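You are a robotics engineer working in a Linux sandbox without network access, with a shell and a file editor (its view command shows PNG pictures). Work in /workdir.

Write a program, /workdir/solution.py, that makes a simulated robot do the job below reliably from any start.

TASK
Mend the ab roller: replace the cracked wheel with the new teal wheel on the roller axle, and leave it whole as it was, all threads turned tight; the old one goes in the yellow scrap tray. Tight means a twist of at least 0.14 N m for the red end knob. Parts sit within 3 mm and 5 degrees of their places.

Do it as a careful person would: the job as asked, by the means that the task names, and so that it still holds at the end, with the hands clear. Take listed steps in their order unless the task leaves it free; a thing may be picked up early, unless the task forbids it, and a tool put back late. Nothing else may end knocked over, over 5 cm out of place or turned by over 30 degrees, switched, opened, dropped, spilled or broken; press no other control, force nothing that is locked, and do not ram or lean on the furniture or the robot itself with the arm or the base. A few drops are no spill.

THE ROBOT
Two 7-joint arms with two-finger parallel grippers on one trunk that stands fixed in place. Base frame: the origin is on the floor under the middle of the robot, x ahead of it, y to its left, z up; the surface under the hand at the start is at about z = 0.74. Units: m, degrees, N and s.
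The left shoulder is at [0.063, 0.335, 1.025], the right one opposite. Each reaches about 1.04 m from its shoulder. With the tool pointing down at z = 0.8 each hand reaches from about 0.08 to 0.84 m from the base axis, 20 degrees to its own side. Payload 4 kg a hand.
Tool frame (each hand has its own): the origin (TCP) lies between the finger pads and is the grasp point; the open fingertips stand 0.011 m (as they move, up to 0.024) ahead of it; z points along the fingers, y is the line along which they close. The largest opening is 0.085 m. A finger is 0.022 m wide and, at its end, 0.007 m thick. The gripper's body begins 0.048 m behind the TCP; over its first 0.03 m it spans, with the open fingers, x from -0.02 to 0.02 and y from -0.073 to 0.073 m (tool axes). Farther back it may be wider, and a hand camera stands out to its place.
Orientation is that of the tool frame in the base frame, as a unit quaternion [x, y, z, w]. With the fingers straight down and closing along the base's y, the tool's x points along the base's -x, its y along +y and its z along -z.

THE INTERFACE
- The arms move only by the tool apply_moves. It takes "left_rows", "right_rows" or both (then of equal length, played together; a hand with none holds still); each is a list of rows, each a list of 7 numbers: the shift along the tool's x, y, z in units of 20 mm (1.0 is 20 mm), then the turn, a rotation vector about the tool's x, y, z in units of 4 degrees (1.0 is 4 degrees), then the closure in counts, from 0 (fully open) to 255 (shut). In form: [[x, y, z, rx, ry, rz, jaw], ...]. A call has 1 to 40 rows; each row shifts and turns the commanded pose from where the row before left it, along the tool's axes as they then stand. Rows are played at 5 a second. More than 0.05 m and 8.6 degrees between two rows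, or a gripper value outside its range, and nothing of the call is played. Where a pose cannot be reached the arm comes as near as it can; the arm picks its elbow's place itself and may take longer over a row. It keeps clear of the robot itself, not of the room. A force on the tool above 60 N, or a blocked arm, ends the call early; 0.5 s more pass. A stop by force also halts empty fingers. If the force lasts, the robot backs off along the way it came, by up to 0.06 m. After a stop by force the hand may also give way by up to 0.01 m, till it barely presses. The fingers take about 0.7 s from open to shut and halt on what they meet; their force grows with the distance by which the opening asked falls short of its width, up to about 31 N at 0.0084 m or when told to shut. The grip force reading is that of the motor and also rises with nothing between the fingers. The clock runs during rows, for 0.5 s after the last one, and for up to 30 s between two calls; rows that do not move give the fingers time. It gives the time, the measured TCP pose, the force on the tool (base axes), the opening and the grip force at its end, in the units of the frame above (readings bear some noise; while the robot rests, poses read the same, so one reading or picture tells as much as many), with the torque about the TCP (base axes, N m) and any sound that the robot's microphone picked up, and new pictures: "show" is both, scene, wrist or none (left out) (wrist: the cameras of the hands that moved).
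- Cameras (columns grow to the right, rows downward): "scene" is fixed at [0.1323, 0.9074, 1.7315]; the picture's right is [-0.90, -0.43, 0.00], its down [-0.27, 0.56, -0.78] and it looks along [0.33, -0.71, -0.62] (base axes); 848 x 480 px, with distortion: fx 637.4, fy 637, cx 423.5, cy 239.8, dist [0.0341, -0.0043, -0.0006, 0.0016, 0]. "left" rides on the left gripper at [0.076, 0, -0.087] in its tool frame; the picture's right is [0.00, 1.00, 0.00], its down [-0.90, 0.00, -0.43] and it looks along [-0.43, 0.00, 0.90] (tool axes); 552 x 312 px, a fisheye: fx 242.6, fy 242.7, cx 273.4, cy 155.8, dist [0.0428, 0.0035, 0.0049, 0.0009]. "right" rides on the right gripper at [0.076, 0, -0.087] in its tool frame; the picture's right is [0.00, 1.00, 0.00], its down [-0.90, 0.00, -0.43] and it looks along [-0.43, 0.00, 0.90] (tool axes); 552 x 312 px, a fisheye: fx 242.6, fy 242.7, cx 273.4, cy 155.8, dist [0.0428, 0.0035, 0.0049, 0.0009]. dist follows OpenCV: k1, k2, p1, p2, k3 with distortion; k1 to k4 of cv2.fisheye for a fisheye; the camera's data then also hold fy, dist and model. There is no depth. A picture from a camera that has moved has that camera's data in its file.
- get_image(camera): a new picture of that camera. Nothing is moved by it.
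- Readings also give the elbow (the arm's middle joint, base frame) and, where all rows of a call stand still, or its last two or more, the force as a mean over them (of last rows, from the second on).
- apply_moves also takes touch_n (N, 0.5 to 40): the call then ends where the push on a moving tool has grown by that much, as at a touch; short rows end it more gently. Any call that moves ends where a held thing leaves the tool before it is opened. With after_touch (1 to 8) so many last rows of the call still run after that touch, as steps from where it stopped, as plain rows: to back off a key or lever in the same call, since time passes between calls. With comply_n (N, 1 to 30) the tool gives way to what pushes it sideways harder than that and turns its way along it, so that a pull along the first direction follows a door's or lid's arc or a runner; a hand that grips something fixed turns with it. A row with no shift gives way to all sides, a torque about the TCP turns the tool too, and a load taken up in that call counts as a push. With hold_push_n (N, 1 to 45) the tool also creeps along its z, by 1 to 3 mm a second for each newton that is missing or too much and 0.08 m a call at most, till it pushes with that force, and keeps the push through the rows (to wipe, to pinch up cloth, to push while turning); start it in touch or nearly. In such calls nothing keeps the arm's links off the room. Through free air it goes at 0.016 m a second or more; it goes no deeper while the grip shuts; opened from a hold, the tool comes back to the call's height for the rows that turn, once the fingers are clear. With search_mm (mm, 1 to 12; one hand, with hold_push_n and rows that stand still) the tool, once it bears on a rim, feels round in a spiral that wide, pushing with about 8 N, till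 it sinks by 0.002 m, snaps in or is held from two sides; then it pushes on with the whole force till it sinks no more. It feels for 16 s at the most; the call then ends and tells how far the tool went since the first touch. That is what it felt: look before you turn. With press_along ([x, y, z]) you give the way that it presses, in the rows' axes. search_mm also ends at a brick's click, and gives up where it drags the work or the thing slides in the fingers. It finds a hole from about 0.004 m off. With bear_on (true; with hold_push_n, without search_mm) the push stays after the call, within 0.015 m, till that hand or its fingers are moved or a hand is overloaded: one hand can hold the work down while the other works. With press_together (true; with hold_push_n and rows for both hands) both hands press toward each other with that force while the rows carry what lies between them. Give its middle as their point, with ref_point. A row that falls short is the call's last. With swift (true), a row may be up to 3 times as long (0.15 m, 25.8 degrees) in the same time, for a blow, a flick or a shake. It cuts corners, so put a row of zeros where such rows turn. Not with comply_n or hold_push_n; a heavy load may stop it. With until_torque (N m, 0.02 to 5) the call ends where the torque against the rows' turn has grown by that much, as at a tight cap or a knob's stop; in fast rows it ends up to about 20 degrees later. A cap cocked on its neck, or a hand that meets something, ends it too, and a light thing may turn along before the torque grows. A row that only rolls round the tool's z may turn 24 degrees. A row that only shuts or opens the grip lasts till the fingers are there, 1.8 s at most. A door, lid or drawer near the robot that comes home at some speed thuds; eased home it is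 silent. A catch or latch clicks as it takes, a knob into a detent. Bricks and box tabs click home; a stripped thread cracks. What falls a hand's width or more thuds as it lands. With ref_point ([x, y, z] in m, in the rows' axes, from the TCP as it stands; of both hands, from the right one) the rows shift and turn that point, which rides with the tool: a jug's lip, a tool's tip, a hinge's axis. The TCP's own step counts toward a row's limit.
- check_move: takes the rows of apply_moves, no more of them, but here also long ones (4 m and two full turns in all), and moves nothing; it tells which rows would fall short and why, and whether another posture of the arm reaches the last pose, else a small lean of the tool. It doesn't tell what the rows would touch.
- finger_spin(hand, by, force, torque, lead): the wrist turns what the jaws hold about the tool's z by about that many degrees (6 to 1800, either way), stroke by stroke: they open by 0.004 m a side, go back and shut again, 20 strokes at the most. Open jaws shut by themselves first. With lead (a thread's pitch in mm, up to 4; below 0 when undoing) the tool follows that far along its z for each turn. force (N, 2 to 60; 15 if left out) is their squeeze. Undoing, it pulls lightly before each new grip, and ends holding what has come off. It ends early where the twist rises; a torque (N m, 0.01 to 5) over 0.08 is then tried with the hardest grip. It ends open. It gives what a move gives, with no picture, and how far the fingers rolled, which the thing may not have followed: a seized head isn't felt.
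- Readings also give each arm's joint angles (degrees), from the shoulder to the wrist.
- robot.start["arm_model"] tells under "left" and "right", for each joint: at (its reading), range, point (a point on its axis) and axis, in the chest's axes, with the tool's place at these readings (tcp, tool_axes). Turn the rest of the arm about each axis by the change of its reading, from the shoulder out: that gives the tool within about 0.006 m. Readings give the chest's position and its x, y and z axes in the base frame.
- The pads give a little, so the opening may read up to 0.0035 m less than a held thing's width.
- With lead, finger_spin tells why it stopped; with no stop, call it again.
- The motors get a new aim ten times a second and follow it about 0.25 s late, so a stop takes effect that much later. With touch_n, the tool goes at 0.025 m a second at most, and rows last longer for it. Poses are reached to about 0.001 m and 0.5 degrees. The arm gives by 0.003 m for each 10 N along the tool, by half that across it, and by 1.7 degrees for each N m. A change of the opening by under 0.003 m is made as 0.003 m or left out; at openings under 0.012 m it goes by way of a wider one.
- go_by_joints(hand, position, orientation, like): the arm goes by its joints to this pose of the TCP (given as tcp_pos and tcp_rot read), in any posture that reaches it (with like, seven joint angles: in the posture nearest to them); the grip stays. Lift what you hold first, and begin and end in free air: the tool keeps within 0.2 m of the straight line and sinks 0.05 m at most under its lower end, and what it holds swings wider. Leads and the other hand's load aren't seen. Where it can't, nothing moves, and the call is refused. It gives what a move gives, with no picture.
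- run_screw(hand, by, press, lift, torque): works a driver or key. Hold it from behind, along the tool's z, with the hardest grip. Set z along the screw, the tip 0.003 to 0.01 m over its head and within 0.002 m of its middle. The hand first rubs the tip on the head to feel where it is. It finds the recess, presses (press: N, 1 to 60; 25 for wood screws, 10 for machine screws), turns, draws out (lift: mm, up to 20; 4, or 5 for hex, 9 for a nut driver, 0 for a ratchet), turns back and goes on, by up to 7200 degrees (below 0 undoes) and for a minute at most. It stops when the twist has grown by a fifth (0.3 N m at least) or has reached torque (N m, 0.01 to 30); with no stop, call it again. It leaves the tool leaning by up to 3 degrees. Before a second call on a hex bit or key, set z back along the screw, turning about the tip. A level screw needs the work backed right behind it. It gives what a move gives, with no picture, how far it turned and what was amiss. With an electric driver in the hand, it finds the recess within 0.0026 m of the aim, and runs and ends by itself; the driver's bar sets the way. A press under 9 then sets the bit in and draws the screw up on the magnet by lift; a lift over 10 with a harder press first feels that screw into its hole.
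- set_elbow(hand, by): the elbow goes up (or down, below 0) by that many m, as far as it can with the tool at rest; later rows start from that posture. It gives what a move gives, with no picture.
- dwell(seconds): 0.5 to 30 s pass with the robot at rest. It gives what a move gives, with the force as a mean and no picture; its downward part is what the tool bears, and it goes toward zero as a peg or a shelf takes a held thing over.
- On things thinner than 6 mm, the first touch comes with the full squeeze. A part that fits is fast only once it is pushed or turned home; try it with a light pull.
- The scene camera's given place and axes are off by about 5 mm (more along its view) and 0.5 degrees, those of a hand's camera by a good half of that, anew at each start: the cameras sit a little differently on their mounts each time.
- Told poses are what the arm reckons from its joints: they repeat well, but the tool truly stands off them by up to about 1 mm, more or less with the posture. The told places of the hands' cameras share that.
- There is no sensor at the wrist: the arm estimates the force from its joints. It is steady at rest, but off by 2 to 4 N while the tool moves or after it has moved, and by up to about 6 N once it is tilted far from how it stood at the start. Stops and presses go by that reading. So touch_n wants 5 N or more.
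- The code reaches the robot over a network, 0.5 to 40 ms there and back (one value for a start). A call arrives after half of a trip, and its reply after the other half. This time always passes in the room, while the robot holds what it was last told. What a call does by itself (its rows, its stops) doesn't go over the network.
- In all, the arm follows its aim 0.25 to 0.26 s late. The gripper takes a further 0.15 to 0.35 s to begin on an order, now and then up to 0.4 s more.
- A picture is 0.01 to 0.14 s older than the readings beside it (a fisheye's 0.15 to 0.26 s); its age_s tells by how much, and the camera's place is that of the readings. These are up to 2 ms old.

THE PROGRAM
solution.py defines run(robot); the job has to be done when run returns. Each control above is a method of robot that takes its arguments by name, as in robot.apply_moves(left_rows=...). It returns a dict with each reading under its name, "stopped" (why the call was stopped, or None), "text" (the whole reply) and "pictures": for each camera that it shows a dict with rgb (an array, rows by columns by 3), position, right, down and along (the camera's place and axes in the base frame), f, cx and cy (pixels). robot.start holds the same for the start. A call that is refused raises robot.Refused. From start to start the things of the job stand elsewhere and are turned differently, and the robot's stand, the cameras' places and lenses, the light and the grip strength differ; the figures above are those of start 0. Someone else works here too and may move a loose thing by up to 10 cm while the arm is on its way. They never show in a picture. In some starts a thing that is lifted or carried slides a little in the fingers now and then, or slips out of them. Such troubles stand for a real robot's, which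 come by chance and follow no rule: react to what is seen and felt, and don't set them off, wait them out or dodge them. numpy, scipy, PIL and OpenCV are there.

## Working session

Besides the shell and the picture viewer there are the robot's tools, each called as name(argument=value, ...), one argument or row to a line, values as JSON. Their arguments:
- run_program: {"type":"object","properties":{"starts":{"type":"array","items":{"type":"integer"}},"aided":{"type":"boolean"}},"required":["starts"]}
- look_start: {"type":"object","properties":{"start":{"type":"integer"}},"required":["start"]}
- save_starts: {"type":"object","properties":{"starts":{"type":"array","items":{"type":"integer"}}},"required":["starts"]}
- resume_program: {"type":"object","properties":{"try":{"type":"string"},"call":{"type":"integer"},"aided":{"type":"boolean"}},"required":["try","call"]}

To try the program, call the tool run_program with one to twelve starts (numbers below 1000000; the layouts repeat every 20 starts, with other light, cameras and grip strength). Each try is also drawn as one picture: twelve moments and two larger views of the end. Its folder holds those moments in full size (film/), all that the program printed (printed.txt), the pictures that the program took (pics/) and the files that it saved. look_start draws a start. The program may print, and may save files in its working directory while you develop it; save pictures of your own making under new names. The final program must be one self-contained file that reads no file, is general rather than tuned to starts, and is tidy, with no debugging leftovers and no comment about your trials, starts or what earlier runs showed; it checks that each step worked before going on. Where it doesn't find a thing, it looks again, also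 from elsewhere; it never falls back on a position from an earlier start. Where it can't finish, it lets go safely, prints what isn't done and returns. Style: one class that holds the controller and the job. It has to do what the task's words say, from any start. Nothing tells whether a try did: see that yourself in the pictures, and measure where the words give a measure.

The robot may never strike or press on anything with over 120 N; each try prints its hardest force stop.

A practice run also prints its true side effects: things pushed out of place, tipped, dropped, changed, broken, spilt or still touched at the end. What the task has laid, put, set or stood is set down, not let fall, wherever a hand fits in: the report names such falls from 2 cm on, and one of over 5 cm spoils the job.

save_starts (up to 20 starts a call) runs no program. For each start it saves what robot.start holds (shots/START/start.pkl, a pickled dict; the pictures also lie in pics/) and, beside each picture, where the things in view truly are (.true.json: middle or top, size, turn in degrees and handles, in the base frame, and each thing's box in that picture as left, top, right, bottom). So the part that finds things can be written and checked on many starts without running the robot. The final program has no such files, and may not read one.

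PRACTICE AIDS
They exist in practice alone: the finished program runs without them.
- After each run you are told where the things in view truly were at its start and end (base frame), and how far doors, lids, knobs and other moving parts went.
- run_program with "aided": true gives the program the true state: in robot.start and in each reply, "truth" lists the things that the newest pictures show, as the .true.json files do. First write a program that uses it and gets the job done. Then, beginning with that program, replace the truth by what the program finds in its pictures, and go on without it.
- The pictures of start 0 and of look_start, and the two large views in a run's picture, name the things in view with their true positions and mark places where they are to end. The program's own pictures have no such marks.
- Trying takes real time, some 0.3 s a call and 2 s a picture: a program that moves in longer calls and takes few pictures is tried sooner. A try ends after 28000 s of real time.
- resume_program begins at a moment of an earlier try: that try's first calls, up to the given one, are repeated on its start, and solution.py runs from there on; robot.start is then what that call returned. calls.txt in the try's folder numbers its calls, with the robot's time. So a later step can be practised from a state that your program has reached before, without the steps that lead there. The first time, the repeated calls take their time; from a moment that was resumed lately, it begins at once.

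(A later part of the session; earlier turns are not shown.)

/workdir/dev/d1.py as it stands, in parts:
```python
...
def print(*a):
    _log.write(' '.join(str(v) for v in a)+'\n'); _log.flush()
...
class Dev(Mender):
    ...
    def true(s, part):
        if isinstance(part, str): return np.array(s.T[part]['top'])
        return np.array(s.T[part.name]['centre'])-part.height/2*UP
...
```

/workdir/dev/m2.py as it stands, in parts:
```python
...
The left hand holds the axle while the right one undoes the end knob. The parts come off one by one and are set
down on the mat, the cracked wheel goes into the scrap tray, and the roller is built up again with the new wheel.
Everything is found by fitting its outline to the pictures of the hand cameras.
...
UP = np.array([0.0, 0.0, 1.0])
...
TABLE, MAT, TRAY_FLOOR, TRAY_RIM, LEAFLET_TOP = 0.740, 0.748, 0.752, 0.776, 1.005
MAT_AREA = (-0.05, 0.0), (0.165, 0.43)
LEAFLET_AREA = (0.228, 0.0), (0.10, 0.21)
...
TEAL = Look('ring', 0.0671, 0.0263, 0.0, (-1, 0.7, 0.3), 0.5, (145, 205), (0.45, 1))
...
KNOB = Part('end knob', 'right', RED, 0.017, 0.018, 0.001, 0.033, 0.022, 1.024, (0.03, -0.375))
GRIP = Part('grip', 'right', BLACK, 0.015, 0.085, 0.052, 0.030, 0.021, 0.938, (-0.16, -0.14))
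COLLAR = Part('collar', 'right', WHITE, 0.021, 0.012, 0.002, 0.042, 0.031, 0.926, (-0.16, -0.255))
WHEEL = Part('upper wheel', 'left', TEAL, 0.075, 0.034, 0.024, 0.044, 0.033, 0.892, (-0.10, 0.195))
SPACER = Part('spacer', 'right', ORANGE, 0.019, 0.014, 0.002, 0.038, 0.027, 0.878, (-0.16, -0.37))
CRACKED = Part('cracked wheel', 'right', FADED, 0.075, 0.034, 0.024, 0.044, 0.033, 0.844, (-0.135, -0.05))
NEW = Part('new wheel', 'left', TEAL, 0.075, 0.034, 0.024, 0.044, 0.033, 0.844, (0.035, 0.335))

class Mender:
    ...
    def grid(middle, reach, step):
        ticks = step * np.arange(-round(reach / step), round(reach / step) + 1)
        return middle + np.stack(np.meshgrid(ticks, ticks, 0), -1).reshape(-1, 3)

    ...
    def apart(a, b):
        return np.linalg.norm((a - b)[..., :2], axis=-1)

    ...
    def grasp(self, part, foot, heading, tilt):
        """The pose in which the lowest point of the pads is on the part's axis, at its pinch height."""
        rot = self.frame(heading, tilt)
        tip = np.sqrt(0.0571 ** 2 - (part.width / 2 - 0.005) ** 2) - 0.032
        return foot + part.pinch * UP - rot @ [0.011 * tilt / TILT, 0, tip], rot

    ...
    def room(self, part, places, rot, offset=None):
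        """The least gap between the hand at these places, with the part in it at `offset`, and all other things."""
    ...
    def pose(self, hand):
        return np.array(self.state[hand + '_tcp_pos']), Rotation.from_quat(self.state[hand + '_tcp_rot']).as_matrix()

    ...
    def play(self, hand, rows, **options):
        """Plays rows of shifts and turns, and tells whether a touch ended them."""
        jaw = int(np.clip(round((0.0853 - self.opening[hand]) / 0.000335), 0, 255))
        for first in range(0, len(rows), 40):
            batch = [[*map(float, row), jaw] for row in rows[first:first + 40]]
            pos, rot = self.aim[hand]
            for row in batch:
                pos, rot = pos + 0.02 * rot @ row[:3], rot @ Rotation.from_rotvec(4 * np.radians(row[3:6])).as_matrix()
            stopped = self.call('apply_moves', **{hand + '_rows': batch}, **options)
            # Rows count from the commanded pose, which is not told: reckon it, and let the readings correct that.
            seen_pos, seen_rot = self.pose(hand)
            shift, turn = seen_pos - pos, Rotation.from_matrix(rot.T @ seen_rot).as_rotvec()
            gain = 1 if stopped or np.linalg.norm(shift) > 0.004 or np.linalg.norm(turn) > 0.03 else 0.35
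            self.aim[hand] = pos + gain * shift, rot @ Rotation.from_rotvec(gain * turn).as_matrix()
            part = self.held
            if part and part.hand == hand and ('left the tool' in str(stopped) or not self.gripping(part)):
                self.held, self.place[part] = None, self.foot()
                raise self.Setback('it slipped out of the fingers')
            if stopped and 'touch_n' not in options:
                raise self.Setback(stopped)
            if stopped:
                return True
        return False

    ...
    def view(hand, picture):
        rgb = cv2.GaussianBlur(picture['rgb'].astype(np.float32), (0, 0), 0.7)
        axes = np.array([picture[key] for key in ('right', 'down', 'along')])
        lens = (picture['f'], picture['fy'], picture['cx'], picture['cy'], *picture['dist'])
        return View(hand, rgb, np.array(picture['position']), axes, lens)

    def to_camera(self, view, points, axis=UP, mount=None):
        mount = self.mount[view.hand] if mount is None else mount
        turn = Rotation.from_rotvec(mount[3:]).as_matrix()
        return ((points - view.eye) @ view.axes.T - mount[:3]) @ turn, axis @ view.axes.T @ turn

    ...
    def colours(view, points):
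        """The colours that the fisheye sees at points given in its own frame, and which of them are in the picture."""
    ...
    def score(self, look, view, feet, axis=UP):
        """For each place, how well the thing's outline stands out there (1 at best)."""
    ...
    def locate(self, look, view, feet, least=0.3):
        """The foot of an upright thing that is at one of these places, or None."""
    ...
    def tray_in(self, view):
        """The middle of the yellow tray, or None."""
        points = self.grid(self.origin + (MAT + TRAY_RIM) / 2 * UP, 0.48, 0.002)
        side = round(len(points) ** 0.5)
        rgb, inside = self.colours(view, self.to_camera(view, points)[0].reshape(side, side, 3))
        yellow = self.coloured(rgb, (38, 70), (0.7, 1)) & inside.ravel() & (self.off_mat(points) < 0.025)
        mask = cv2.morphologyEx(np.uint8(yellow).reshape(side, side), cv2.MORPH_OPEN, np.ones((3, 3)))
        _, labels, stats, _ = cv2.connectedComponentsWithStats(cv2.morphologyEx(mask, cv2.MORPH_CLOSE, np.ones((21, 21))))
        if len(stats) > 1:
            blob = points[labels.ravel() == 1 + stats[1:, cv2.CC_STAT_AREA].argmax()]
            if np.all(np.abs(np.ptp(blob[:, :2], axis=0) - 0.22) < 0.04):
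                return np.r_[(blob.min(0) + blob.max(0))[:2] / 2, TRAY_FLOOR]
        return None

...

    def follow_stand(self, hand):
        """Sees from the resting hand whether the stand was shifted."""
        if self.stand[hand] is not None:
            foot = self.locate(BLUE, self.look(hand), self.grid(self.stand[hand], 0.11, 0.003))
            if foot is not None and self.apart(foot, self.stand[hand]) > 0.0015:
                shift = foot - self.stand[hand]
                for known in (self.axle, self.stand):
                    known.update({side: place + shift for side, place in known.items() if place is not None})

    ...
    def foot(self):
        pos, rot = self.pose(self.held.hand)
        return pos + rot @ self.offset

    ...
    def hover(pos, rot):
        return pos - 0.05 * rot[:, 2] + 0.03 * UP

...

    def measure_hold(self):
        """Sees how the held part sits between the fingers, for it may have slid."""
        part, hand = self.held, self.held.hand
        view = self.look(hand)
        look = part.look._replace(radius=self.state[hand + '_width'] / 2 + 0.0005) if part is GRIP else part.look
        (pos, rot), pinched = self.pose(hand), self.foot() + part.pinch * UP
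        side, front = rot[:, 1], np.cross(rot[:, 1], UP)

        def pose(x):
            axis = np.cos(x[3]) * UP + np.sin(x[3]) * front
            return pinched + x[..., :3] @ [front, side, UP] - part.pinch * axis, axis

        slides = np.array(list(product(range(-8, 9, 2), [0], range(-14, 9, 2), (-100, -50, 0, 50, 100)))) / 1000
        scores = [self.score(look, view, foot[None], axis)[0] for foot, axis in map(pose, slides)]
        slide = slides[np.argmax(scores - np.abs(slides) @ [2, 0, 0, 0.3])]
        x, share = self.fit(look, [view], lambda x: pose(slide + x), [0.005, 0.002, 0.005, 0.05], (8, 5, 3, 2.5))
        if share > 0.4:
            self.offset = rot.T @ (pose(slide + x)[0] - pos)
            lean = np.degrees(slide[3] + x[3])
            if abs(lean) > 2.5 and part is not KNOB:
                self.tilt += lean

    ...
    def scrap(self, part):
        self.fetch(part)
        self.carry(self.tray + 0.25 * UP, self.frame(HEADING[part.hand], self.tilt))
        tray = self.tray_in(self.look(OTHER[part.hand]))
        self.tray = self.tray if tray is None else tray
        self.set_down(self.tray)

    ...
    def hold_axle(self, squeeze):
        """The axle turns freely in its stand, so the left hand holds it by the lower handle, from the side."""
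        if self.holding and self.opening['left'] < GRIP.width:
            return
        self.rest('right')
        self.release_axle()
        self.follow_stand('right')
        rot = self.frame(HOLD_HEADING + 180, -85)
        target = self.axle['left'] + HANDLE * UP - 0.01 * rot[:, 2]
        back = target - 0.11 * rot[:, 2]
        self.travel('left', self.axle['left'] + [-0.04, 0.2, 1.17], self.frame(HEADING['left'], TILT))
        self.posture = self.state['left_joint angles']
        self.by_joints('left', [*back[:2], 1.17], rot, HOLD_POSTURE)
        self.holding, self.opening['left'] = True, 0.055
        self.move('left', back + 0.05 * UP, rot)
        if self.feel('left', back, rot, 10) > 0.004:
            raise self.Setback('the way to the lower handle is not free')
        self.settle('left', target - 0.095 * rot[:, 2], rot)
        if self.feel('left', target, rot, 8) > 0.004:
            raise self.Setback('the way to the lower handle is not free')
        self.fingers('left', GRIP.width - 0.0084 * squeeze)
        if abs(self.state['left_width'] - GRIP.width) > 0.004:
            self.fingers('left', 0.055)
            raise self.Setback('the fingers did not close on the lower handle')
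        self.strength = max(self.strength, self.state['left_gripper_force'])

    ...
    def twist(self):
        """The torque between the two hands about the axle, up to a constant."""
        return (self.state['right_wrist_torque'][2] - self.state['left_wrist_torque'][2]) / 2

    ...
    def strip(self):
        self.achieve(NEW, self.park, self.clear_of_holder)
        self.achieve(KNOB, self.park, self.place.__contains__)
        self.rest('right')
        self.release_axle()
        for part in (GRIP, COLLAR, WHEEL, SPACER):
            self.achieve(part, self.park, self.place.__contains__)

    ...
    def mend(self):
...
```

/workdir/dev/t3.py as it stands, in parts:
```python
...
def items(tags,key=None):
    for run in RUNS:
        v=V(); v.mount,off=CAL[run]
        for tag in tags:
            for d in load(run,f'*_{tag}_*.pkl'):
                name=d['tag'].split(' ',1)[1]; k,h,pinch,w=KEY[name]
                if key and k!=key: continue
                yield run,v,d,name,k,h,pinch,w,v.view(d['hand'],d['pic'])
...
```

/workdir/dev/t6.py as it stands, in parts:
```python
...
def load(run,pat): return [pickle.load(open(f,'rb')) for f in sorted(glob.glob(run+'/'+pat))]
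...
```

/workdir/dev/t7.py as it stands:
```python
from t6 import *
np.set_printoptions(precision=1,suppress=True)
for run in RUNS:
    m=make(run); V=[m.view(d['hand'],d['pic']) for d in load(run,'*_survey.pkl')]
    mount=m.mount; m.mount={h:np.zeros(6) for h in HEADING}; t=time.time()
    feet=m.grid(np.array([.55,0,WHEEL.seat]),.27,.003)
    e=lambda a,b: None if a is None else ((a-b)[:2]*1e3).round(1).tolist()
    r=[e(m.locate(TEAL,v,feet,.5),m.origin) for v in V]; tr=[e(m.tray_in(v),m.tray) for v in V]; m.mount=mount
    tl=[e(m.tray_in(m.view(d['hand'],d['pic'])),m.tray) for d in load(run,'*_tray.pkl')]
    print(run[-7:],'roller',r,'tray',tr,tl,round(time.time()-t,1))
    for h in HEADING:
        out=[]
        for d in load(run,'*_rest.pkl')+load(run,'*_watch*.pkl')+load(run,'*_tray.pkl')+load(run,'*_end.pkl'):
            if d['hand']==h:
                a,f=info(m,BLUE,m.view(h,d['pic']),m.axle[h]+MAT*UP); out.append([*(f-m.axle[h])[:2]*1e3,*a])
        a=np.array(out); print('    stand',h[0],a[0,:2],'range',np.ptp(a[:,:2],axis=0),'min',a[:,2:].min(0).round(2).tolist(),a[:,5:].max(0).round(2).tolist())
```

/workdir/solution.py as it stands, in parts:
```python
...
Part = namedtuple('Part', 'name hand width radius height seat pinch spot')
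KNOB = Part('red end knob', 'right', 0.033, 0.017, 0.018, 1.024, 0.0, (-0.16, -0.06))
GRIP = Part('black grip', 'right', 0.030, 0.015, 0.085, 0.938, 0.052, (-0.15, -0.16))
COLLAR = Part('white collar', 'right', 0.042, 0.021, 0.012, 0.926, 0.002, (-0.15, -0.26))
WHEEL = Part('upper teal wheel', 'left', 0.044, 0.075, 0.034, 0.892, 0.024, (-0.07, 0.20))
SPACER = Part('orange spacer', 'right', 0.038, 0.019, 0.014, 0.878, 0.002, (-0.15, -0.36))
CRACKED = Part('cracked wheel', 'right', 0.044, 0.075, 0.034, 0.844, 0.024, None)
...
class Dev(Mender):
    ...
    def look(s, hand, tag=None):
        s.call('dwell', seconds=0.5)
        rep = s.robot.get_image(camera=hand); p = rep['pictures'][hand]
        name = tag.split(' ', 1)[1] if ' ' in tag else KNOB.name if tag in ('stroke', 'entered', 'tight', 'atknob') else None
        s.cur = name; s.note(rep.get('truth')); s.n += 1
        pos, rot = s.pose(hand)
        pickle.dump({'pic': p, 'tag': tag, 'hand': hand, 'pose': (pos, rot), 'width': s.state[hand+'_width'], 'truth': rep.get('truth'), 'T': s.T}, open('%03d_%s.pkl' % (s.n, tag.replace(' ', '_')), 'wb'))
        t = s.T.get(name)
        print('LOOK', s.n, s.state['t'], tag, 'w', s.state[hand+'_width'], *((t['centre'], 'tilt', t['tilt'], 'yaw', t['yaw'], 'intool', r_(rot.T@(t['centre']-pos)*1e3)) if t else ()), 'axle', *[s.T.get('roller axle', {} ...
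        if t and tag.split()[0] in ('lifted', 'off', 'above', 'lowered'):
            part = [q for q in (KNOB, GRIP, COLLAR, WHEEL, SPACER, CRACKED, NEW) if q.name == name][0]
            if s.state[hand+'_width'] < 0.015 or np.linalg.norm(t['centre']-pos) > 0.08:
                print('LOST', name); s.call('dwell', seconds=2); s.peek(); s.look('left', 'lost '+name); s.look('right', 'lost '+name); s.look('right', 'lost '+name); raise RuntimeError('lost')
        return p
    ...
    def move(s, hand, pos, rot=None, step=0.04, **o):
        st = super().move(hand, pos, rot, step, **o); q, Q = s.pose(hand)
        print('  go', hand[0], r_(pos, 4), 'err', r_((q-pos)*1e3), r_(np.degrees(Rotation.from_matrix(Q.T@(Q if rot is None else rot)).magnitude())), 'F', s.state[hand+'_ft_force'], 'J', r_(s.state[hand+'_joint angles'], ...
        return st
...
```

View /tmp/m.png

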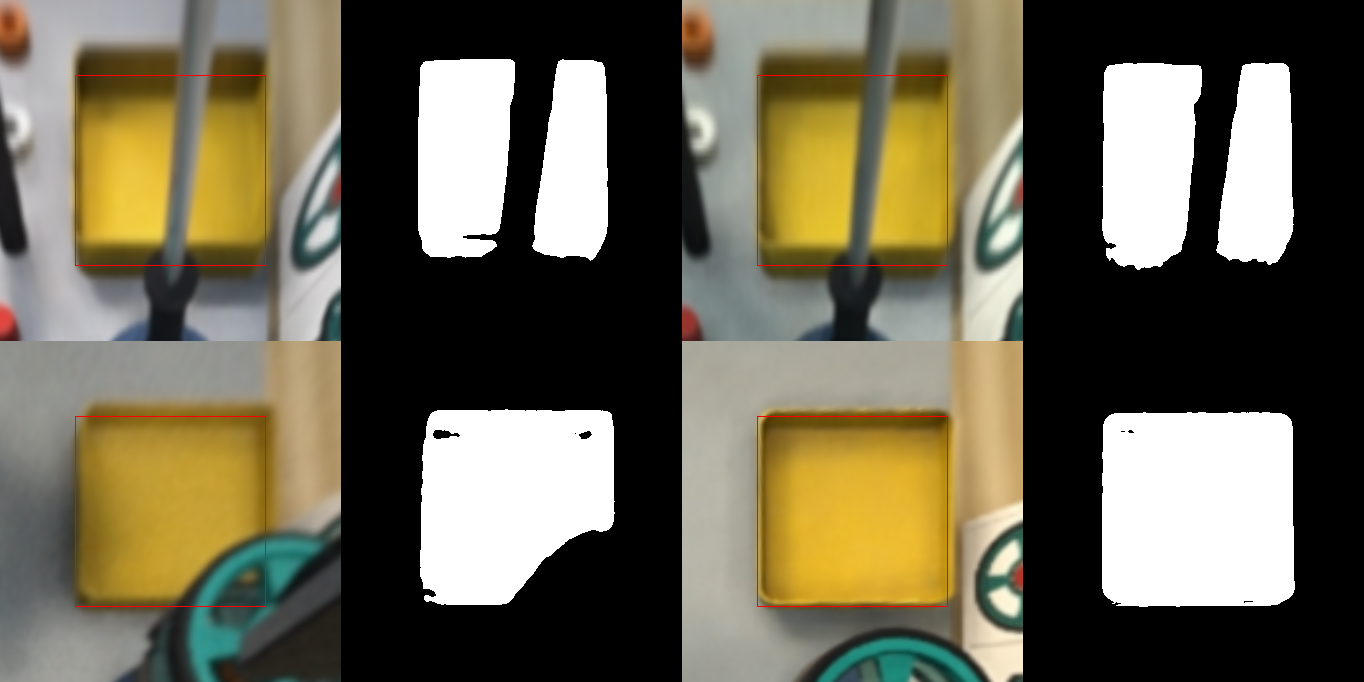

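```bash
cd /workdir/dev && sed -i 's/self.coloured(rgb, (38, 70), (0.7, 1))/self.coloured(rgb, (39, 70), (0.58, 1))/' m2.py && python - <<'E'
s=open('m2.py').read()
s=s.replace("""        self.tray = self.tray if tray is None else tray
""","""        if tray is not None:
            self.tray = tray if self.apart(tray, self.tray) > 0.02 else (tray + self.tray) / 2
""")
open('m2.py','w').write(s)
E
python t7.py | grep roller | sed 's/roller.*tray/tray/' ; python - <<'E'
from t6 import *
import json
e=lambda a,b: None if a is None else ((a-b)[:2]*1e3).round().astype(int).tolist()
for s in range(20):
    st=pickle.load(open(f'/workdir/shots/{s}/start.pkl','rb')); m=Mender(R)
    T={t['name']:t for f in glob.glob(f'/workdir/shots/{s}/pics/*.true.json') for t in (lambda j: j if isinstance(j,list) else j.get('things',j))(json.load(open(f)))}
    m.origin=np.array(T['roller axle']['centre'])*[1,1,0]; V=[m.view(h,st['pictures'][h]) for h in ('right','left')]
    feet=m.grid(np.array([.55,0,WHEEL.seat]),.27,.003)
    P=m.grid(m.origin+[.135,-.3,.74],.01,.002); rgb,ins=m.colours(V[0],m.to_camera(V[0],P)[0]); hsv=cv2.cvtColor(rgb[None],cv2.COLOR_RGB2HSV)[0]
    print(s,[e(m.locate(TEAL,v,feet,.5),m.origin) for v in V],[e(m.tray_in(v),m.origin+[.01,-.215,0]) for v in V],'wood',hsv.max(0)[:2].round(2))
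E
```

```text
start10 tray [[2.0, -2.0], [7.0, -5.0]] [[5.0, -3.0]] 1.2
_start6 tray [[6.0, -3.0], [8.0, -17.0]] [[5.0, -4.0]] 1.2
_start0 tray [[1.0, -2.0], [5.0, -1.0]] [[6.0, -4.0]] 1.0
_start1 tray [[-1.0, -5.0], [9.0, -5.0]] [[3.0, -4.0]] 1.4
start11 tray [[-2.0, -4.0], [1.0, -6.0]] [[5.0, -3.0]] 1.1
start12 tray [[6.0, -5.0], [1.0, -0.0]] [[2.0, -7.0]] 1.2
start13 tray [[2.0, -3.0], [-1.0, -9.0]] [[4.0, -4.0]] 1.3
_start2 tray [[4.0, -2.0], [10.0, -3.0]] [[5.0, -4.0]] 1.2
_start3 tray [[3.0, 1.0], [4.0, 2.0]] [[5.0, -1.0]] 1.3
_start4 tray [[8.0, 1.0], None] [] 1.2
_start5 tray [[3.0, -2.0], [4.0, -2.0]] [[5.0, -6.0]] 1.2
_start7 tray [[3.0, -5.0], [0.0, -0.0]] [[5.0, -6.0]] 1.1
_start8 tray [[5.0, -3.0], [4.0, -7.0]] [[4.0, -3.0]] 1.3
_start9 tray [[0.0, 0.0], [4.0, 4.0]] [[1.0, -2.0]] 1.2
0 [[-6, -3], [-1, 0]] [[1, -3], [5, -1]] wood [42.9   0.68]
1 [[-5, -3], [6, -3]] [[-1, -5], [12, -6]] wood [44.62  0.44]
2 [[-2, -3], [3, -1]] [[4, -3], [11, -3]] wood [43.17  0.65]
3 [[-1, 3], [-3, 4]] [[4, -1], [6, 2]] wood [45.99  0.77]
4 [[1, -3], [0, -4]] [[6, -1], [6, -9]] wood [41.67  0.72]
5 [[-4, -5], [-2, 1]] [[2, -3], [5, -3]] wood [60.29  0.68]
6 [[1, -2], None] [[6, -2], [11, -18]] wood [41.43  0.89]
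7 [[0, -3], [-2, 2]] [[3, -5], [2, 0]] wood [44.66  0.55]
8 [[0, 0], [-1, -2]] [[5, -2], [5, -7]] wood [41.76  0.61]
9 [[-3, 1], [-2, 7]] [[1, -2], [4, 5]] wood [40.5   0.46]
10 [[-2, -1], [1, 0]] [[2, -4], [8, -5]] wood [40.16  0.61]
11 [[-7, -5], [-5, -2]] [[-2, -5], [2, -5]] wood [38.43  0.64]
12 [[-2, -5], [-2, 0]] [[6, -6], [2, -1]] wood [43.06  0.88]
13 [[-3, -4], [-2, -2]] [[3, -2], [3, -6]] wood [41.75  0.54]
14 [[0, -3], [-1, -2]] [[6, -5], [4, -5]] wood [43.2   0.78]
15 [[-1, 0], [1, 2]] [[4, -1], [5, -1]] wood [42.88  0.6 ]
16 [[-7, -3], [-2, 0]] [[-1, -2], [5, -5]] wood [41.23  0.52]
17 [[-4, 1], [-3, -1]] [[2, 0], [3, -5]] wood [46.59  0.73]
18 [[1, -4], [1, 0]] [[6, -5], [7, -5]] wood [41.63  0.55]
19 [[2, -5], [-4, 1]] [[6, -5], [0, -1]] wood [43.57  0.82]
```

```bash
cd /workdir/dev && sed -i 's/MAT_AREA = (-0.05, 0.0), (0.165, 0.43)/MAT_AREA = (-0.05, 0.0), (0.16, 0.43)/; s/0.844, (0.035, 0.335))/0.844, (0.03, 0.345))/; s/(self.off_mat(points) < 0.025)/(self.off_mat(points) < 0)/' m2.py && python t7.py | grep roller | sed 's/roller.*tray/tray/' | head -5
cat > d2.py <<'E'


import pickle, traceback, sys, builtins
_log = open('log.txt', 'w')
def log(*a):
    _log.write(' '.join(str(v) for v in a)+'\n'); _log.flush()
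def print(*a):
    log('PRINT', *a); builtins.print(*a)
def r_(v, k=1): return None if v is None else np.round(np.asarray(v, float), k).tolist()
NAMES = {KNOB: 'red end knob', GRIP: 'black grip', COLLAR: 'white collar', WHEEL: 'teal wheel', NEW: 'teal wheel', SPACER: 'orange spacer', CRACKED: 'cracked wheel'}
class Dev(Mender):
    n = 0; truth = (); cur = None
    def look(s, hand):
        s.call('dwell', seconds=0.5)
        rep = s.robot.get_image(camera=hand); p = rep['pictures'][hand]; s.truth = rep.get('truth') or (); s.n += 1
        f = sys._getframe(1); tag = f.f_code.co_name
        if tag in ('sighted', 'follow_stand', 'measure_hold'): tag += '-' + f.f_back.f_code.co_name
        tag = tag.strip('<>') + '_' + (s.cur.name.replace(' ', '') if s.cur else '')
        pickle.dump({'pic': p, 'tag': tag, 'hand': hand, 'pose': s.pose(hand), 'width': s.state[hand+'_width'], 'truth': s.truth, 'mount': s.mount, 'axle': s.axle, 'origin': s.origin, 'tray': s.tray,
                     'place': {k.name: v for k, v in s.place.items()}, 'offset': s.offset}, open('%03d_%s.pkl' % (s.n, tag), 'wb'))
        log('LOOK', s.n, s.state['t'], hand, tag, 'w', s.state[hand+'_width'], 'axle', *[(t['centre'], t['yaw']) for t in s.truth if t['name'] == 'roller axle'])
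        return s.view(hand, p)
    def true(s, part, near):
        T = [t for t in s.truth if t['name'] == NAMES[part]]
        if not T: return ''
        t = min(T, key=lambda t: np.linalg.norm(t['centre']-near)); return f"err {r_((near+part.height/2*UP-t['centre'])*1e3)} tilt {t['tilt']}"
    def fit(s, *a):
        x, s.share = super().fit(*a); return x, s.share
    def locate(s, look, view, feet, least=0.3):
        s.share = 0; foot = super().locate(look, view, feet, least)
        log('  LOC', look.form, len(feet), r_(foot, 4), 'share', round(s.share, 2), *(('score', round(s.score(look, view, foot[None])[0], 2), s.true(s.cur, foot) if s.cur and look is s.cur.look else '') if foot is not None else ()))
        return foot
    def measure_hold(s):
        old = s.offset; super().measure_hold(); rot = s.pose(s.held.hand)[1]
        log('  HOLD', s.held.name, 'change', r_(rot@(s.offset-old)*1e3), 'tilt', round(s.tilt, 1), 'share', round(s.share, 2), s.true(s.held, s.foot()))
    def achieve(s, part, step, done):
        s.cur = part; log('STEP', s.state['t'], part.name, step.__name__); super().achieve(part, step, done)
    def approach(s, part):
        w = super().approach(part); t, rot = s.grasp(part, s.place[part], *w); log('  WAY', w, 'room', round(s.room(part, [t, s.hover(t, rot)], rot), 4)); return w
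    def free_spot(s):
        p = super().free_spot(); log('  SPOT', r_(p-s.origin, 3)); return p
    def calibrate(s, hand):
        super().calibrate(hand); log('CAL', hand, r_(s.axle[hand], 4), r_(s.mount[hand]*1e3), 'tray', r_(s.tray, 3))
    def follow_stand(s, hand):
        a = s.axle[hand]; super().follow_stand(hand)
        if s.axle[hand] is not a: log('  STAND MOVED', r_((s.axle[hand]-a)*1e3))
    def twist(s):
        v = super().twist(); log('  TW', sys._getframe(1).f_lineno, s.screwed, round(v, 3), s.state['right_wrist_torque'][2], s.state['left_wrist_torque'][2]); return v
    def move(s, hand, pos, rot, step=0.04, **o):
        st = super().move(hand, pos, rot, step, **o); q, Q = s.pose(hand)
        log('  go', hand[0], r_(pos, 4), 'err', r_((q-pos)*1e3), r_(np.degrees(Rotation.from_matrix(Q.T@rot).magnitude())), 'F', s.state[hand+'_ft_force'], 'J', r_(s.state[hand+'_joint angles'], 0), 'TOUCH' if st else '', f'foot {s.foot()[2]:.4f}' if st and s.held else '')
        return st
    def call(s, control, **a):
        st = super().call(control, **a); heard = s.state.pop('heard', None)
        if heard or (st and ('touch_n' not in a or 'left the' in st)): log('  !!', s.state['t'], control, st, heard)
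        return st
    def fingers(s, hand, width):
        super().fingers(hand, width); log('  jaw', hand[0], round(width, 4), s.state[hand+'_width'], s.state[hand+'_gripper_force'], s.state[hand+'_ft_force'])
def run(robot):
    m = Dev(robot)
    try: m.mend()
    except Exception: print(traceback.format_exc())
    log('END', m.state['t'])
E
cat m2.py d2.py > ../solution.py; cd ..; python -c "import solution" && rm -f log.txt
```

```text
start10 tray [[2.0, -2.0], [6.0, -5.0]] [[4.0, -3.0]] 1.6
_start6 tray [[3.0, -3.0], [3.0, -17.0]] [[4.0, -4.0]] 1.6
_start0 tray [[1.0, -2.0], [4.0, -1.0]] [[4.0, -4.0]] 1.5
_start1 tray [[-1.0, -5.0], [7.0, -5.0]] [[3.0, -4.0]] 1.4
start11 tray [[-2.0, -4.0], [1.0, -6.0]] [[4.0, -3.0]] 1.4
```

run_program(
  starts=[4,11,13,3],
  aided=true,
)

```text
start 4: the program ran to its end; ended at 790 s after 511 calls; force stops 0; side effects: none; picture: runs/012_start4/film.png
truly, at the start (base frame, m): teal wheel middle [0.414, 0.105, 0.765], turned -171.0 degrees; orange spacer middle [0.49, -0.12, 0.885], turned -90.0 degrees; teal wheel middle [0.49, -0.12, 0.909], turned -90.0 degrees; white collar middle [0.49, -0.12, 0.932], turned -90.0 degrees; black grip middle [0.49, -0.12, 0.98], turned -90.0 degrees; red end knob middle [0.49, -0.12, 1.033], turned -90.0 degrees; cracked wheel middle [0.49, -0.12, 0.861], turned -90.0 degrees; scrap top [0.5, -0.335, 0.752], turned -90.0 degrees; roller axle middle [0.49, -0.12, 0.894], turned -90.0 degrees
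truly, at the end (base frame, m): teal wheel middle [0.489, -0.12, 0.861], turned -173.0 degrees; orange spacer middle [0.49, -0.12, 0.885], turned -92.0 degrees; teal wheel middle [0.489, -0.12, 0.909], turned -88.0 degrees; white collar middle [0.49, -0.119, 0.932], turned -92.0 degrees; black grip middle [0.489, -0.119, 0.98], turned -91.0 degrees; red end knob middle [0.49, -0.119, 1.033], turned -14.0 degrees; cracked wheel middle [0.502, -0.337, 0.769], turned -88.0 degrees; scrap top [0.5, -0.335, 0.752], turned -90.0 degrees; roller axle middle [0.49, -0.119, 0.894], turned -89.0 degrees; yellow scrap tray middle [0.5, -0.335, 0.762], turned -90.0 degrees; repair stand middle [0.49, -0.12, 0.773], turned -90.0 degrees; ab roller board middle [0.44, -0.12, 0.744], turned -90.0 degrees; leaflet middle [0.715, -0.12, 0.873], turned -90.0 degrees
The roller is mended, its knob is tight and the cracked wheel lies in the tray.

start 11: the program ran to its end; ended at 708 s after 482 calls; force stops 0; side effects: none; picture: runs/012_start11/film.png
truly, at the start (base frame, m): teal wheel middle [0.519, 0.206, 0.765], turned -41.0 degrees; orange spacer middle [0.59, -0.07, 0.885], turned -90.0 degrees; teal wheel middle [0.59, -0.07, 0.909], turned -90.0 degrees; white collar middle [0.59, -0.07, 0.932], turned -90.0 degrees; black grip middle [0.59, -0.07, 0.98], turned -90.0 degrees; red end knob middle [0.59, -0.07, 1.033], turned -90.0 degrees; cracked wheel middle [0.59, -0.07, 0.861], turned -90.0 degrees; scrap top [0.6, -0.285, 0.752], turned -90.0 degrees; roller axle middle [0.59, -0.07, 0.894], turned -90.0 degrees
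truly, at the end (base frame, m): teal wheel middle [0.59, -0.071, 0.861], turned -45.0 degrees; teal wheel middle [0.589, -0.071, 0.909], turned -89.0 degrees; white collar middle [0.589, -0.071, 0.932], turned -89.0 degrees; black grip middle [0.59, -0.07, 0.98], turned -89.0 degrees; red end knob middle [0.614, -0.451, 0.757], turned 90.0 degrees; cracked wheel middle [0.598, -0.291, 0.769], turned -90.0 degrees; scrap top [0.6, -0.285, 0.752], turned -90.0 degrees; roller axle middle [0.59, -0.071, 0.894], turned -88.0 degrees; yellow scrap tray middle [0.6, -0.285, 0.762], turned -90.0 degrees; repair stand middle [0.59, -0.07, 0.773], turned -90.0 degrees; ab roller board middle [0.54, -0.07, 0.744], turned -90.0 degrees; leaflet middle [0.815, -0.07, 0.873], turned -90.0 degrees
end knob: the hand does not reach its place; trying again
end knob: the hand does not reach its place; trying again
end knob: the hand does not reach its place; trying again
end knob: the hand does not reach its place; trying again
end knob: the hand does not reach its place; trying again
end knob: the hand does not reach its place; trying again
Stopped because all attempts with the end knob failed. Not done: screw the end knob tight; see that the roller is whole.

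start 13: the program ran to its end; ended at 783 s after 513 calls; force stops 0; side effects: none; picture: runs/012_start13/film.png
truly, at the start (base frame, m): teal wheel middle [0.465, 0.117, 0.765], turned 71.0 degrees; orange spacer middle [0.49, -0.07, 0.885], turned -90.0 degrees; teal wheel middle [0.49, -0.07, 0.909], turned -90.0 degrees; white collar middle [0.49, -0.07, 0.932], turned -90.0 degrees; black grip middle [0.49, -0.07, 0.98], turned -90.0 degrees; red end knob middle [0.49, -0.07, 1.033], turned -90.0 degrees; cracked wheel middle [0.49, -0.07, 0.861], turned -90.0 degrees; scrap top [0.5, -0.285, 0.752], turned -90.0 degrees; roller axle middle [0.49, -0.07, 0.894], turned -90.0 degrees; yellow scrap tray middle [0.5, -0.285, 0.762], turned -90.0 degrees
truly, at the end (base frame, m): teal wheel middle [0.491, -0.07, 0.861], turned 71.0 degrees; teal wheel middle [0.49, -0.07, 0.909], turned -88.0 degrees; white collar middle [0.49, -0.071, 0.932], turned -90.0 degrees; black grip middle [0.491, -0.07, 0.98], turned -89.0 degrees; red end knob middle [0.49, -0.07, 1.033], turned -12.0 degrees; cracked wheel middle [0.499, -0.288, 0.769], turned -87.0 degrees; scrap top [0.5, -0.285, 0.752], turned -90.0 degrees; roller axle middle [0.49, -0.07, 0.894], turned -87.0 degrees; yellow scrap tray middle [0.5, -0.285, 0.762], turned -90.0 degrees; repair stand middle [0.49, -0.07, 0.773], turned -90.0 degrees; ab roller board middle [0.44, -0.07, 0.744], turned -90.0 degrees; leaflet middle [0.715, -0.07, 0.873], turned -90.0 degrees
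The roller is mended, its knob is tight and the cracked wheel lies in the tray.

start 3: the program ran to its end; ended at 842 s after 529 calls; force stops 0; side effects: none; picture: runs/012_start3/film.png
truly, at the start (base frame, m): teal wheel middle [0.517, 0.311, 0.765], turned 96.0 degrees; orange spacer middle [0.54, 0.08, 0.885], turned -90.0 degrees; teal wheel middle [0.54, 0.08, 0.909], turned -90.0 degrees; white collar middle [0.54, 0.08, 0.932], turned -90.0 degrees; black grip middle [0.54, 0.08, 0.98], turned -90.0 degrees; red end knob middle [0.54, 0.08, 1.033], turned -90.0 degrees; cracked wheel middle [0.54, 0.08, 0.861], turned -90.0 degrees; scrap top [0.55, -0.135, 0.752], turned -90.0 degrees; roller axle middle [0.54, 0.08, 0.894], turned -90.0 degrees
truly, at the end (base frame, m): teal wheel middle [0.542, 0.078, 0.861], turned 12.0 degrees; teal wheel middle [0.542, 0.079, 0.909], turned -160.0 degrees; white collar middle [0.541, 0.079, 0.932], turned -160.0 degrees; black grip middle [0.542, 0.079, 0.98], turned -160.0 degrees; red end knob middle [0.542, 0.079, 1.033], turned -82.0 degrees; cracked wheel middle [0.552, -0.135, 0.769], turned -89.0 degrees; scrap top [0.55, -0.135, 0.752], turned -90.0 degrees; yellow scrap tray middle [0.55, -0.135, 0.762], turned -90.0 degrees; repair stand middle [0.541, 0.079, 0.773], turned -90.0 degrees; ab roller board middle [0.49, 0.08, 0.744], turned -90.0 degrees; leaflet middle [0.765, 0.08, 0.873], turned -90.0 degrees
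new wheel: it slipped out of the fingers; trying again
spacer: it is not where it was; trying again
The roller is mended, its knob is tight and the cracked wheel lies in the tray.
```

```bash
cd /workdir/runs && grep -n -B14 -m1 "PRINT end knob" 012_start11/log.txt | cut -c1-190; for r in 012_start*; do echo == $r; grep -E "^CAL|STAND|!!|WAY|SPOT" $r/log.txt | cut -c1-110 | tr '\n' ';' | sed 's/  */ /g'; echo; done
```

```text
403-  go r [0.6144, -0.4522, 0.7979] err [-0.7, 0.0, -0.0] 0.1 F [0.1, -0.5, -0.9] J [-5.0, 50.0, 14.0, 79.0, -13.0, 53.0, -68.0]  
404-  go r [0.6144, -0.4522, 0.7979] err [-0.8, 0.0, -0.0] 0.1 F [0.1, -0.4, -1.0] J [-5.0, 50.0, 14.0, 79.0, -13.0, 53.0, -68.0]  
405-LOOK 62 639.6 right sighted-pick_endknob w 0.0647 axle ([0.59, -0.071, 0.894], -88.0)
406-  LOC drum 9 [0.6146, -0.4527, 0.748] share 0.87 score 0.9 err [0.6, 0.3, 0.0] tilt 0
407-  go r [0.6144, -0.4522, 0.7729] err [0.3, -0.1, -0.0] 0.2 F [0.4, -0.3, -0.4] J [-5.0, 52.0, 14.0, 79.0, -14.0, 50.0, -67.0]  
408-  jaw r 0.022 0.0328 31.3 [-0.5, -0.5, 0.1]
409-  go r [0.6144, -0.4522, 0.7929] err [0.1, -0.1, -0.4] 0.1 F [0.8, -0.2, -0.3] J [-5.0, 50.0, 14.0, 79.0, -14.0, 53.0, -68.0]  
410-  go r [0.6145, -0.4523, 1.0841] err [-0.1, 1.4, 0.4] 0.0 F [1.4, -0.4, -1.1] J [-5.0, 38.0, 17.0, 47.0, -11.0, 97.0, -72.0]  
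411-  go r [0.5905, -0.0695, 1.0841] err [2.6, -34.8, -1.8] 9.5 F [0.1, -0.9, 0.4] J [47.0, 57.0, 97.0, 45.0, -69.0, 117.0, -175.0]  
412-LOOK 63 650.8 right measure_hold-measure_hold_endknob w 0.0328 axle ([0.59, -0.071, 0.894], -88.0)
413-  HOLD end knob change [2.5, 0.2, -3.5] tilt 0 share 0.52 err [1.3, 1.4, -3.3] tilt 0
414-  go r [0.5881, -0.0692, 1.0706] err [4.5, -34.7, 10.1] 8.9 F [1.0, -0.3, 1.3] J [47.0, 57.0, 97.0, 46.0, -69.0, 117.0, -175.0]  
415-  go r [0.5881, -0.0692, 1.0706] err [4.0, -32.9, 8.8] 8.5 F [0.7, -0.9, 0.6] J [48.0, 57.0, 98.0, 46.0, -69.0, 117.0, -176.0]  
416-  go r [0.5881, -0.0692, 1.0706] err [1.9, -31.3, 7.2] 8.1 F [0.0, -0.5, -0.1] J [49.0, 57.0, 99.0, 47.0, -69.0, 117.0, -176.0]  
417:PRINT end knob: the hand does not reach its place; trying again
== 012_start11
CAL left [0.5896, -0.069, 0.0] [2.3, 1.8, -0.8, -1.5, 4.0, -0.3] tray [0.597, -0.289, 0.752];CAL right [0.5905, -0.0695, 0.0] [3.0, 3.0, 0.5, -4.2, 1.7, 1.1] tray [0.597, -0.289, 0.752]; WAY (-90.0, 42.0) room 0.1211; SPOT [0.03, 0.345, 0.748]; SPOT [0.03, -0.375, 0.748]; SPOT [-0.16, -0.14, 0.748]; SPOT [-0.16, -0.255, 0.748]; SPOT [-0.1, 0.195, 0.748]; SPOT [-0.16, -0.37, 0.748]; WAY (-90.0, 42.0) room 0.0832; WAY (90.0, 42.0) room 0.0431; WAY (-90.0, 42.0) room 0.1095; WAY (90.0, 42.0) room 0.0184; WAY (90.0, 42.0) room 0.0372; WAY (90.0, 0) room 0.0477; SPOT [0.03, -0.375, 0.748];
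== 012_start13
CAL left [0.4894, -0.0702, 0.0] [-0.6, -0.0, 2.9, 0.9, 3.7, -2.0] tray [0.501, -0.288, 0.752];CAL right [0.4912, -0.0709, 0.0] [-0.6, 4.0, -1.8, -0.2, 3.8, 0.6] tray [0.501, -0.288, 0.752]; WAY (-90.0, 42.0) room 0.0786; SPOT [0.03, 0.345, 0.748]; SPOT [0.03, -0.375, 0.748]; SPOT [-0.16, -0.14, 0.748]; SPOT [-0.16, -0.255, 0.748]; SPOT [-0.1, 0.195, 0.748]; SPOT [-0.16, -0.37, 0.748]; WAY (-90.0, 42.0) room 0.0836; WAY (90.0, 42.0) room 0.0432; WAY (-90.0, 42.0) room 0.1092; WAY (90.0, 42.0) room 0.0184; WAY (90.0, 42.0) room 0.0353; WAY (90.0, 0) room 0.0467;
== 012_start3
CAL left [0.5416, 0.0811, 0.0] [-1.4, 1.4, -0.0, -2.5, -2.2, -1.2] tray [0.552, -0.134, 0.752];CAL right [0.5397, 0.0792, 0.0] [0.2, 1.0, 8.5, 0.9, -2.6, -0.8] tray [0.552, -0.134, 0.752]; WAY (-90.0, 42.0) room 0.0751; SPOT [0.03, 0.345, 0.748]; SPOT [0.03, -0.375, 0.748]; SPOT [-0.16, -0.14, 0.748]; SPOT [-0.16, -0.255, 0.748]; SPOT [-0.1, 0.195, 0.748]; SPOT [-0.16, -0.37, 0.748]; WAY (-90.0, 42.0) room 0.083; !! 456.1 apply_moves stopped in row 9 (left hand): the held thing left the tool; the commanded pose is now t; WAY (90.0, 42.0) room 0.038; WAY (90.0, 42.0) room 0.037; WAY (-90.0, 42.0) room 0.1162; WAY (90.0, 42.0) room 0.0184; WAY (90.0, 42.0) room 0.0355; WAY (90.0, 0) room 0.0427;
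== 012_start4
CAL left [0.4897, -0.12, 0.0] [-0.4, -0.9, -0.6, -0.1, 8.3, -0.8] tray [0.504, -0.334, 0.752];CAL right [0.491, -0.1198, 0.0] [-0.6, 1.6, -11.2, 3.0, 2.3, -2.3] tray [0.504, -0.334, 0.752]; WAY (-90.0, 42.0) room 0.1305; SPOT [0.03, 0.345, 0.748]; SPOT [0.03, -0.375, 0.748]; SPOT [-0.16, -0.14, 0.748]; SPOT [-0.16, -0.255, 0.748]; SPOT [-0.1, 0.195, 0.748]; SPOT [-0.16, -0.37, 0.748]; WAY (-90.0, 42.0) room 0.0849; WAY (90.0, 42.0) room 0.0441; WAY (-90.0, 42.0) room 0.1087; WAY (90.0, 42.0) room 0.0184; WAY (90.0, 42.0) room 0.0347; WAY (90.0, 0) room 0.0487;
```

```bash
cd /workdir/runs && cat > ../dev/sumlog.py <<'E'
import sys,re,glob,numpy as np
for r in sys.argv[1:]:
    L=open(r+'/log.txt').read().split('\n'); print('==',r,L[-2])
    step=None; out={}
    for l in L:
        if l.startswith('STEP'): step=' '.join(l.split()[2:]); out[step]=[]
        elif step and 'put_on' in step or step and 'start_thread' in step:
            if 'HOLD' in l: out[step].append(re.sub(r'.*change','',l).replace(' ',''))
            if 'TOUCH' in l and 'foot' in l: out[step].append(l.split()[-1])
    for k,v in out.items():
        if v: print('  ',k,*v)
    T=[l.split() for l in L if l.startswith('  TW')]
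    if T:
        ln=sorted({int(t[1]) for t in T}); s=''
        for t in T:
            k=ln.index(int(t[1])); v=float(t[3])
            if k==0: b=v; s+=f'|{float(t[2]):.0f}:'
            elif k==1: s+=f' {v-b:.2f}'
            elif k==2: ld=v
            else: s+=f' drop {ld-v:.2f}'
        print('  ',s)
    print('   holder',[l.split()[4] for l in L if l.startswith('  jaw l 0.0') and float(l.split()[2])<.03],'grip w',[l.split()[3] for l in L if l.startswith('  jaw r 0.021 ')])
E
python ../dev/sumlog.py 012_start*
```

```text
== 012_start11 END 707.8
   new wheel put_on [-0.1,0.2,-0.8]tilt42.0share0.89err[0.2,0.5,0.1]tilt0 0.8441
   spacer put_on [1.1,0.4,0.3]tilt42.0share0.97err[1.2,0.8,-0.3]tilt0 0.8784
   upper wheel put_on [0.1,-0.1,-0.2]tilt42.0share0.9err[0.1,0.5,-0.2]tilt0 0.8915
   collar put_on [1.1,-0.6,0.3]tilt42.0share0.95err[0.1,0.4,-0.4]tilt1 0.9261
   grip put_on [0.8,-0.0,-1.3]tilt42.0share0.8err[0.9,1.4,-1.5]tilt0 1.0129 0.9366
   end knob start_thread [2.5,0.2,-3.5]tilt0share0.52err[1.3,1.4,-3.3]tilt0 [-0.5,-0.0,1.2]tilt0share0.57err[1.4,1.1,-2.7]tilt1 [0.5,-0.3,-1.0]tilt0share0.58err[1.8,0.8,-4.0]tilt2 [-0.2,0.0,0.2]tilt0share0.54err[1.5,0.2,-3.6]tilt2 [0.5,0.1,-1.1]tilt0share0.52err[2.0,1.0,-4.1]tilt2 [-1.1,0.0,2.4]tilt0share0.54err[1.9,0.4,-2.2]tilt3 0.7460
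   holder ['31.9', '30.9'] grip w ['0.0289', '0.025']
== 012_start13 END 783.3
   new wheel put_on [-0.0,0.6,0.4]tilt42.0share0.88err[-0.5,-0.8,0.1]tilt0 0.8440
   spacer put_on [1.3,0.8,-0.5]tilt42.0share0.96err[1.6,-0.2,-0.3]tilt0 0.8777
   upper wheel put_on [-0.1,0.2,0.4]tilt42.0share0.9err[-0.5,-1.0,-0.5]tilt0 0.8920
   collar put_on [1.1,0.7,-0.4]tilt42.0share0.87err[1.8,-1.0,0.2]tilt0 0.9258
   grip put_on [1.3,0.6,-2.1]tilt42.0share0.77err[1.2,0.3,-2.2]tilt0 1.0124 0.9359
   end knob start_thread [2.4,-1.3,-1.9]tilt0share0.52err[0.9,-0.7,-2.5]tilt0 1.0291 1.0290
   |280: -0.01 drop 0.07|560: 0.09 drop -0.03|840: 0.07 drop 0.00|1120: -0.02 drop 0.04|1400: 0.02 drop 0.07|1680: 0.01 -0.09 -0.08 0.00 -0.01 0.06 0.11 0.07 drop -0.02|1960: -0.03 0.08 0.13 0.09 -0.10 -0.11 -0.04 -0.07 drop -0.06|2240: 0.01 0.07 0.04 0.04 0.15 0.28 drop 0.44
   holder ['33.3', '19.3'] grip w ['0.0285', '0.0252']
== 012_start3 END 841.9
   spacer put_on [0.3,-0.6,0.2]tilt42.0share0.95err[-0.4,-0.1,-0.1]tilt0 0.8784
   upper wheel put_on [1.0,-0.9,-0.5]tilt42.0share0.9err[1.2,0.5,-0.6]tilt0 0.8913
   collar put_on [-0.1,-0.1,0.3]tilt42.0share0.89err[-0.0,-0.0,0.3]tilt0 0.9261
   grip put_on [-0.2,0.5,-3.1]tilt42.0share0.8err[0.0,-1.0,-1.8]tilt0 1.0135 1.0138 0.9364
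   end knob start_thread [2.2,-1.0,-1.3]tilt0share0.77err[0.2,-0.4,-1.9]tilt1 1.0331 1.0299 1.0287
   |280: 0.04 drop -0.04|560: -0.06 drop -0.01|840: -0.06 drop 0.01|1120: 0.01 drop -0.07|1400: 0.01 drop -0.02|1680: 0.01 -0.01 0.07 -0.05 -0.05 -0.05 0.04 -0.02 drop 0.02|1960: 0.07 -0.10 -0.06 -0.09 -0.14 0.06 0.07 0.18 drop 0.44
   holder ['37.3', '22.3'] grip w ['0.0289', '0.0248']
== 012_start4 END 789.9
   new wheel put_on [0.0,-0.0,-0.3]tilt42.0share0.92err[0.5,-1.0,-0.1]tilt0 0.8437
   spacer put_on [0.8,0.7,-0.4]tilt42.0share0.99err[0.6,1.1,-0.3]tilt0 0.8774
   upper wheel put_on [0.1,0.1,-0.2]tilt42.0share0.9err[-0.5,-0.5,0.2]tilt0 0.8915
   collar put_on [0.8,-1.5,-3.9]tilt42.0share0.9err[0.6,-0.8,-0.1]tilt1 0.9262
   grip put_on [0.4,0.5,-1.6]tilt42.0share0.75err[0.4,-0.1,-1.1]tilt1 1.0124 0.9364
   end knob start_thread [1.5,-0.3,-2.3]tilt0share0.66err[1.0,0.0,-2.2]tilt0 1.0287 1.0287 1.0279
   |280: 0.05 drop 0.11|560: -0.06 drop 0.00|840: 0.04 drop 0.02|1120: 0.08 drop 0.00|1400: 0.12 drop 0.04|1680: -0.07 -0.08 -0.12 -0.06 -0.06 -0.12 -0.18 -0.22 drop -0.05|1960: 0.04 0.08 0.12 0.13 0.05 0.26 drop 0.39
   holder ['30.6', '18.2'] grip w ['0.0288', '0.0252']
```

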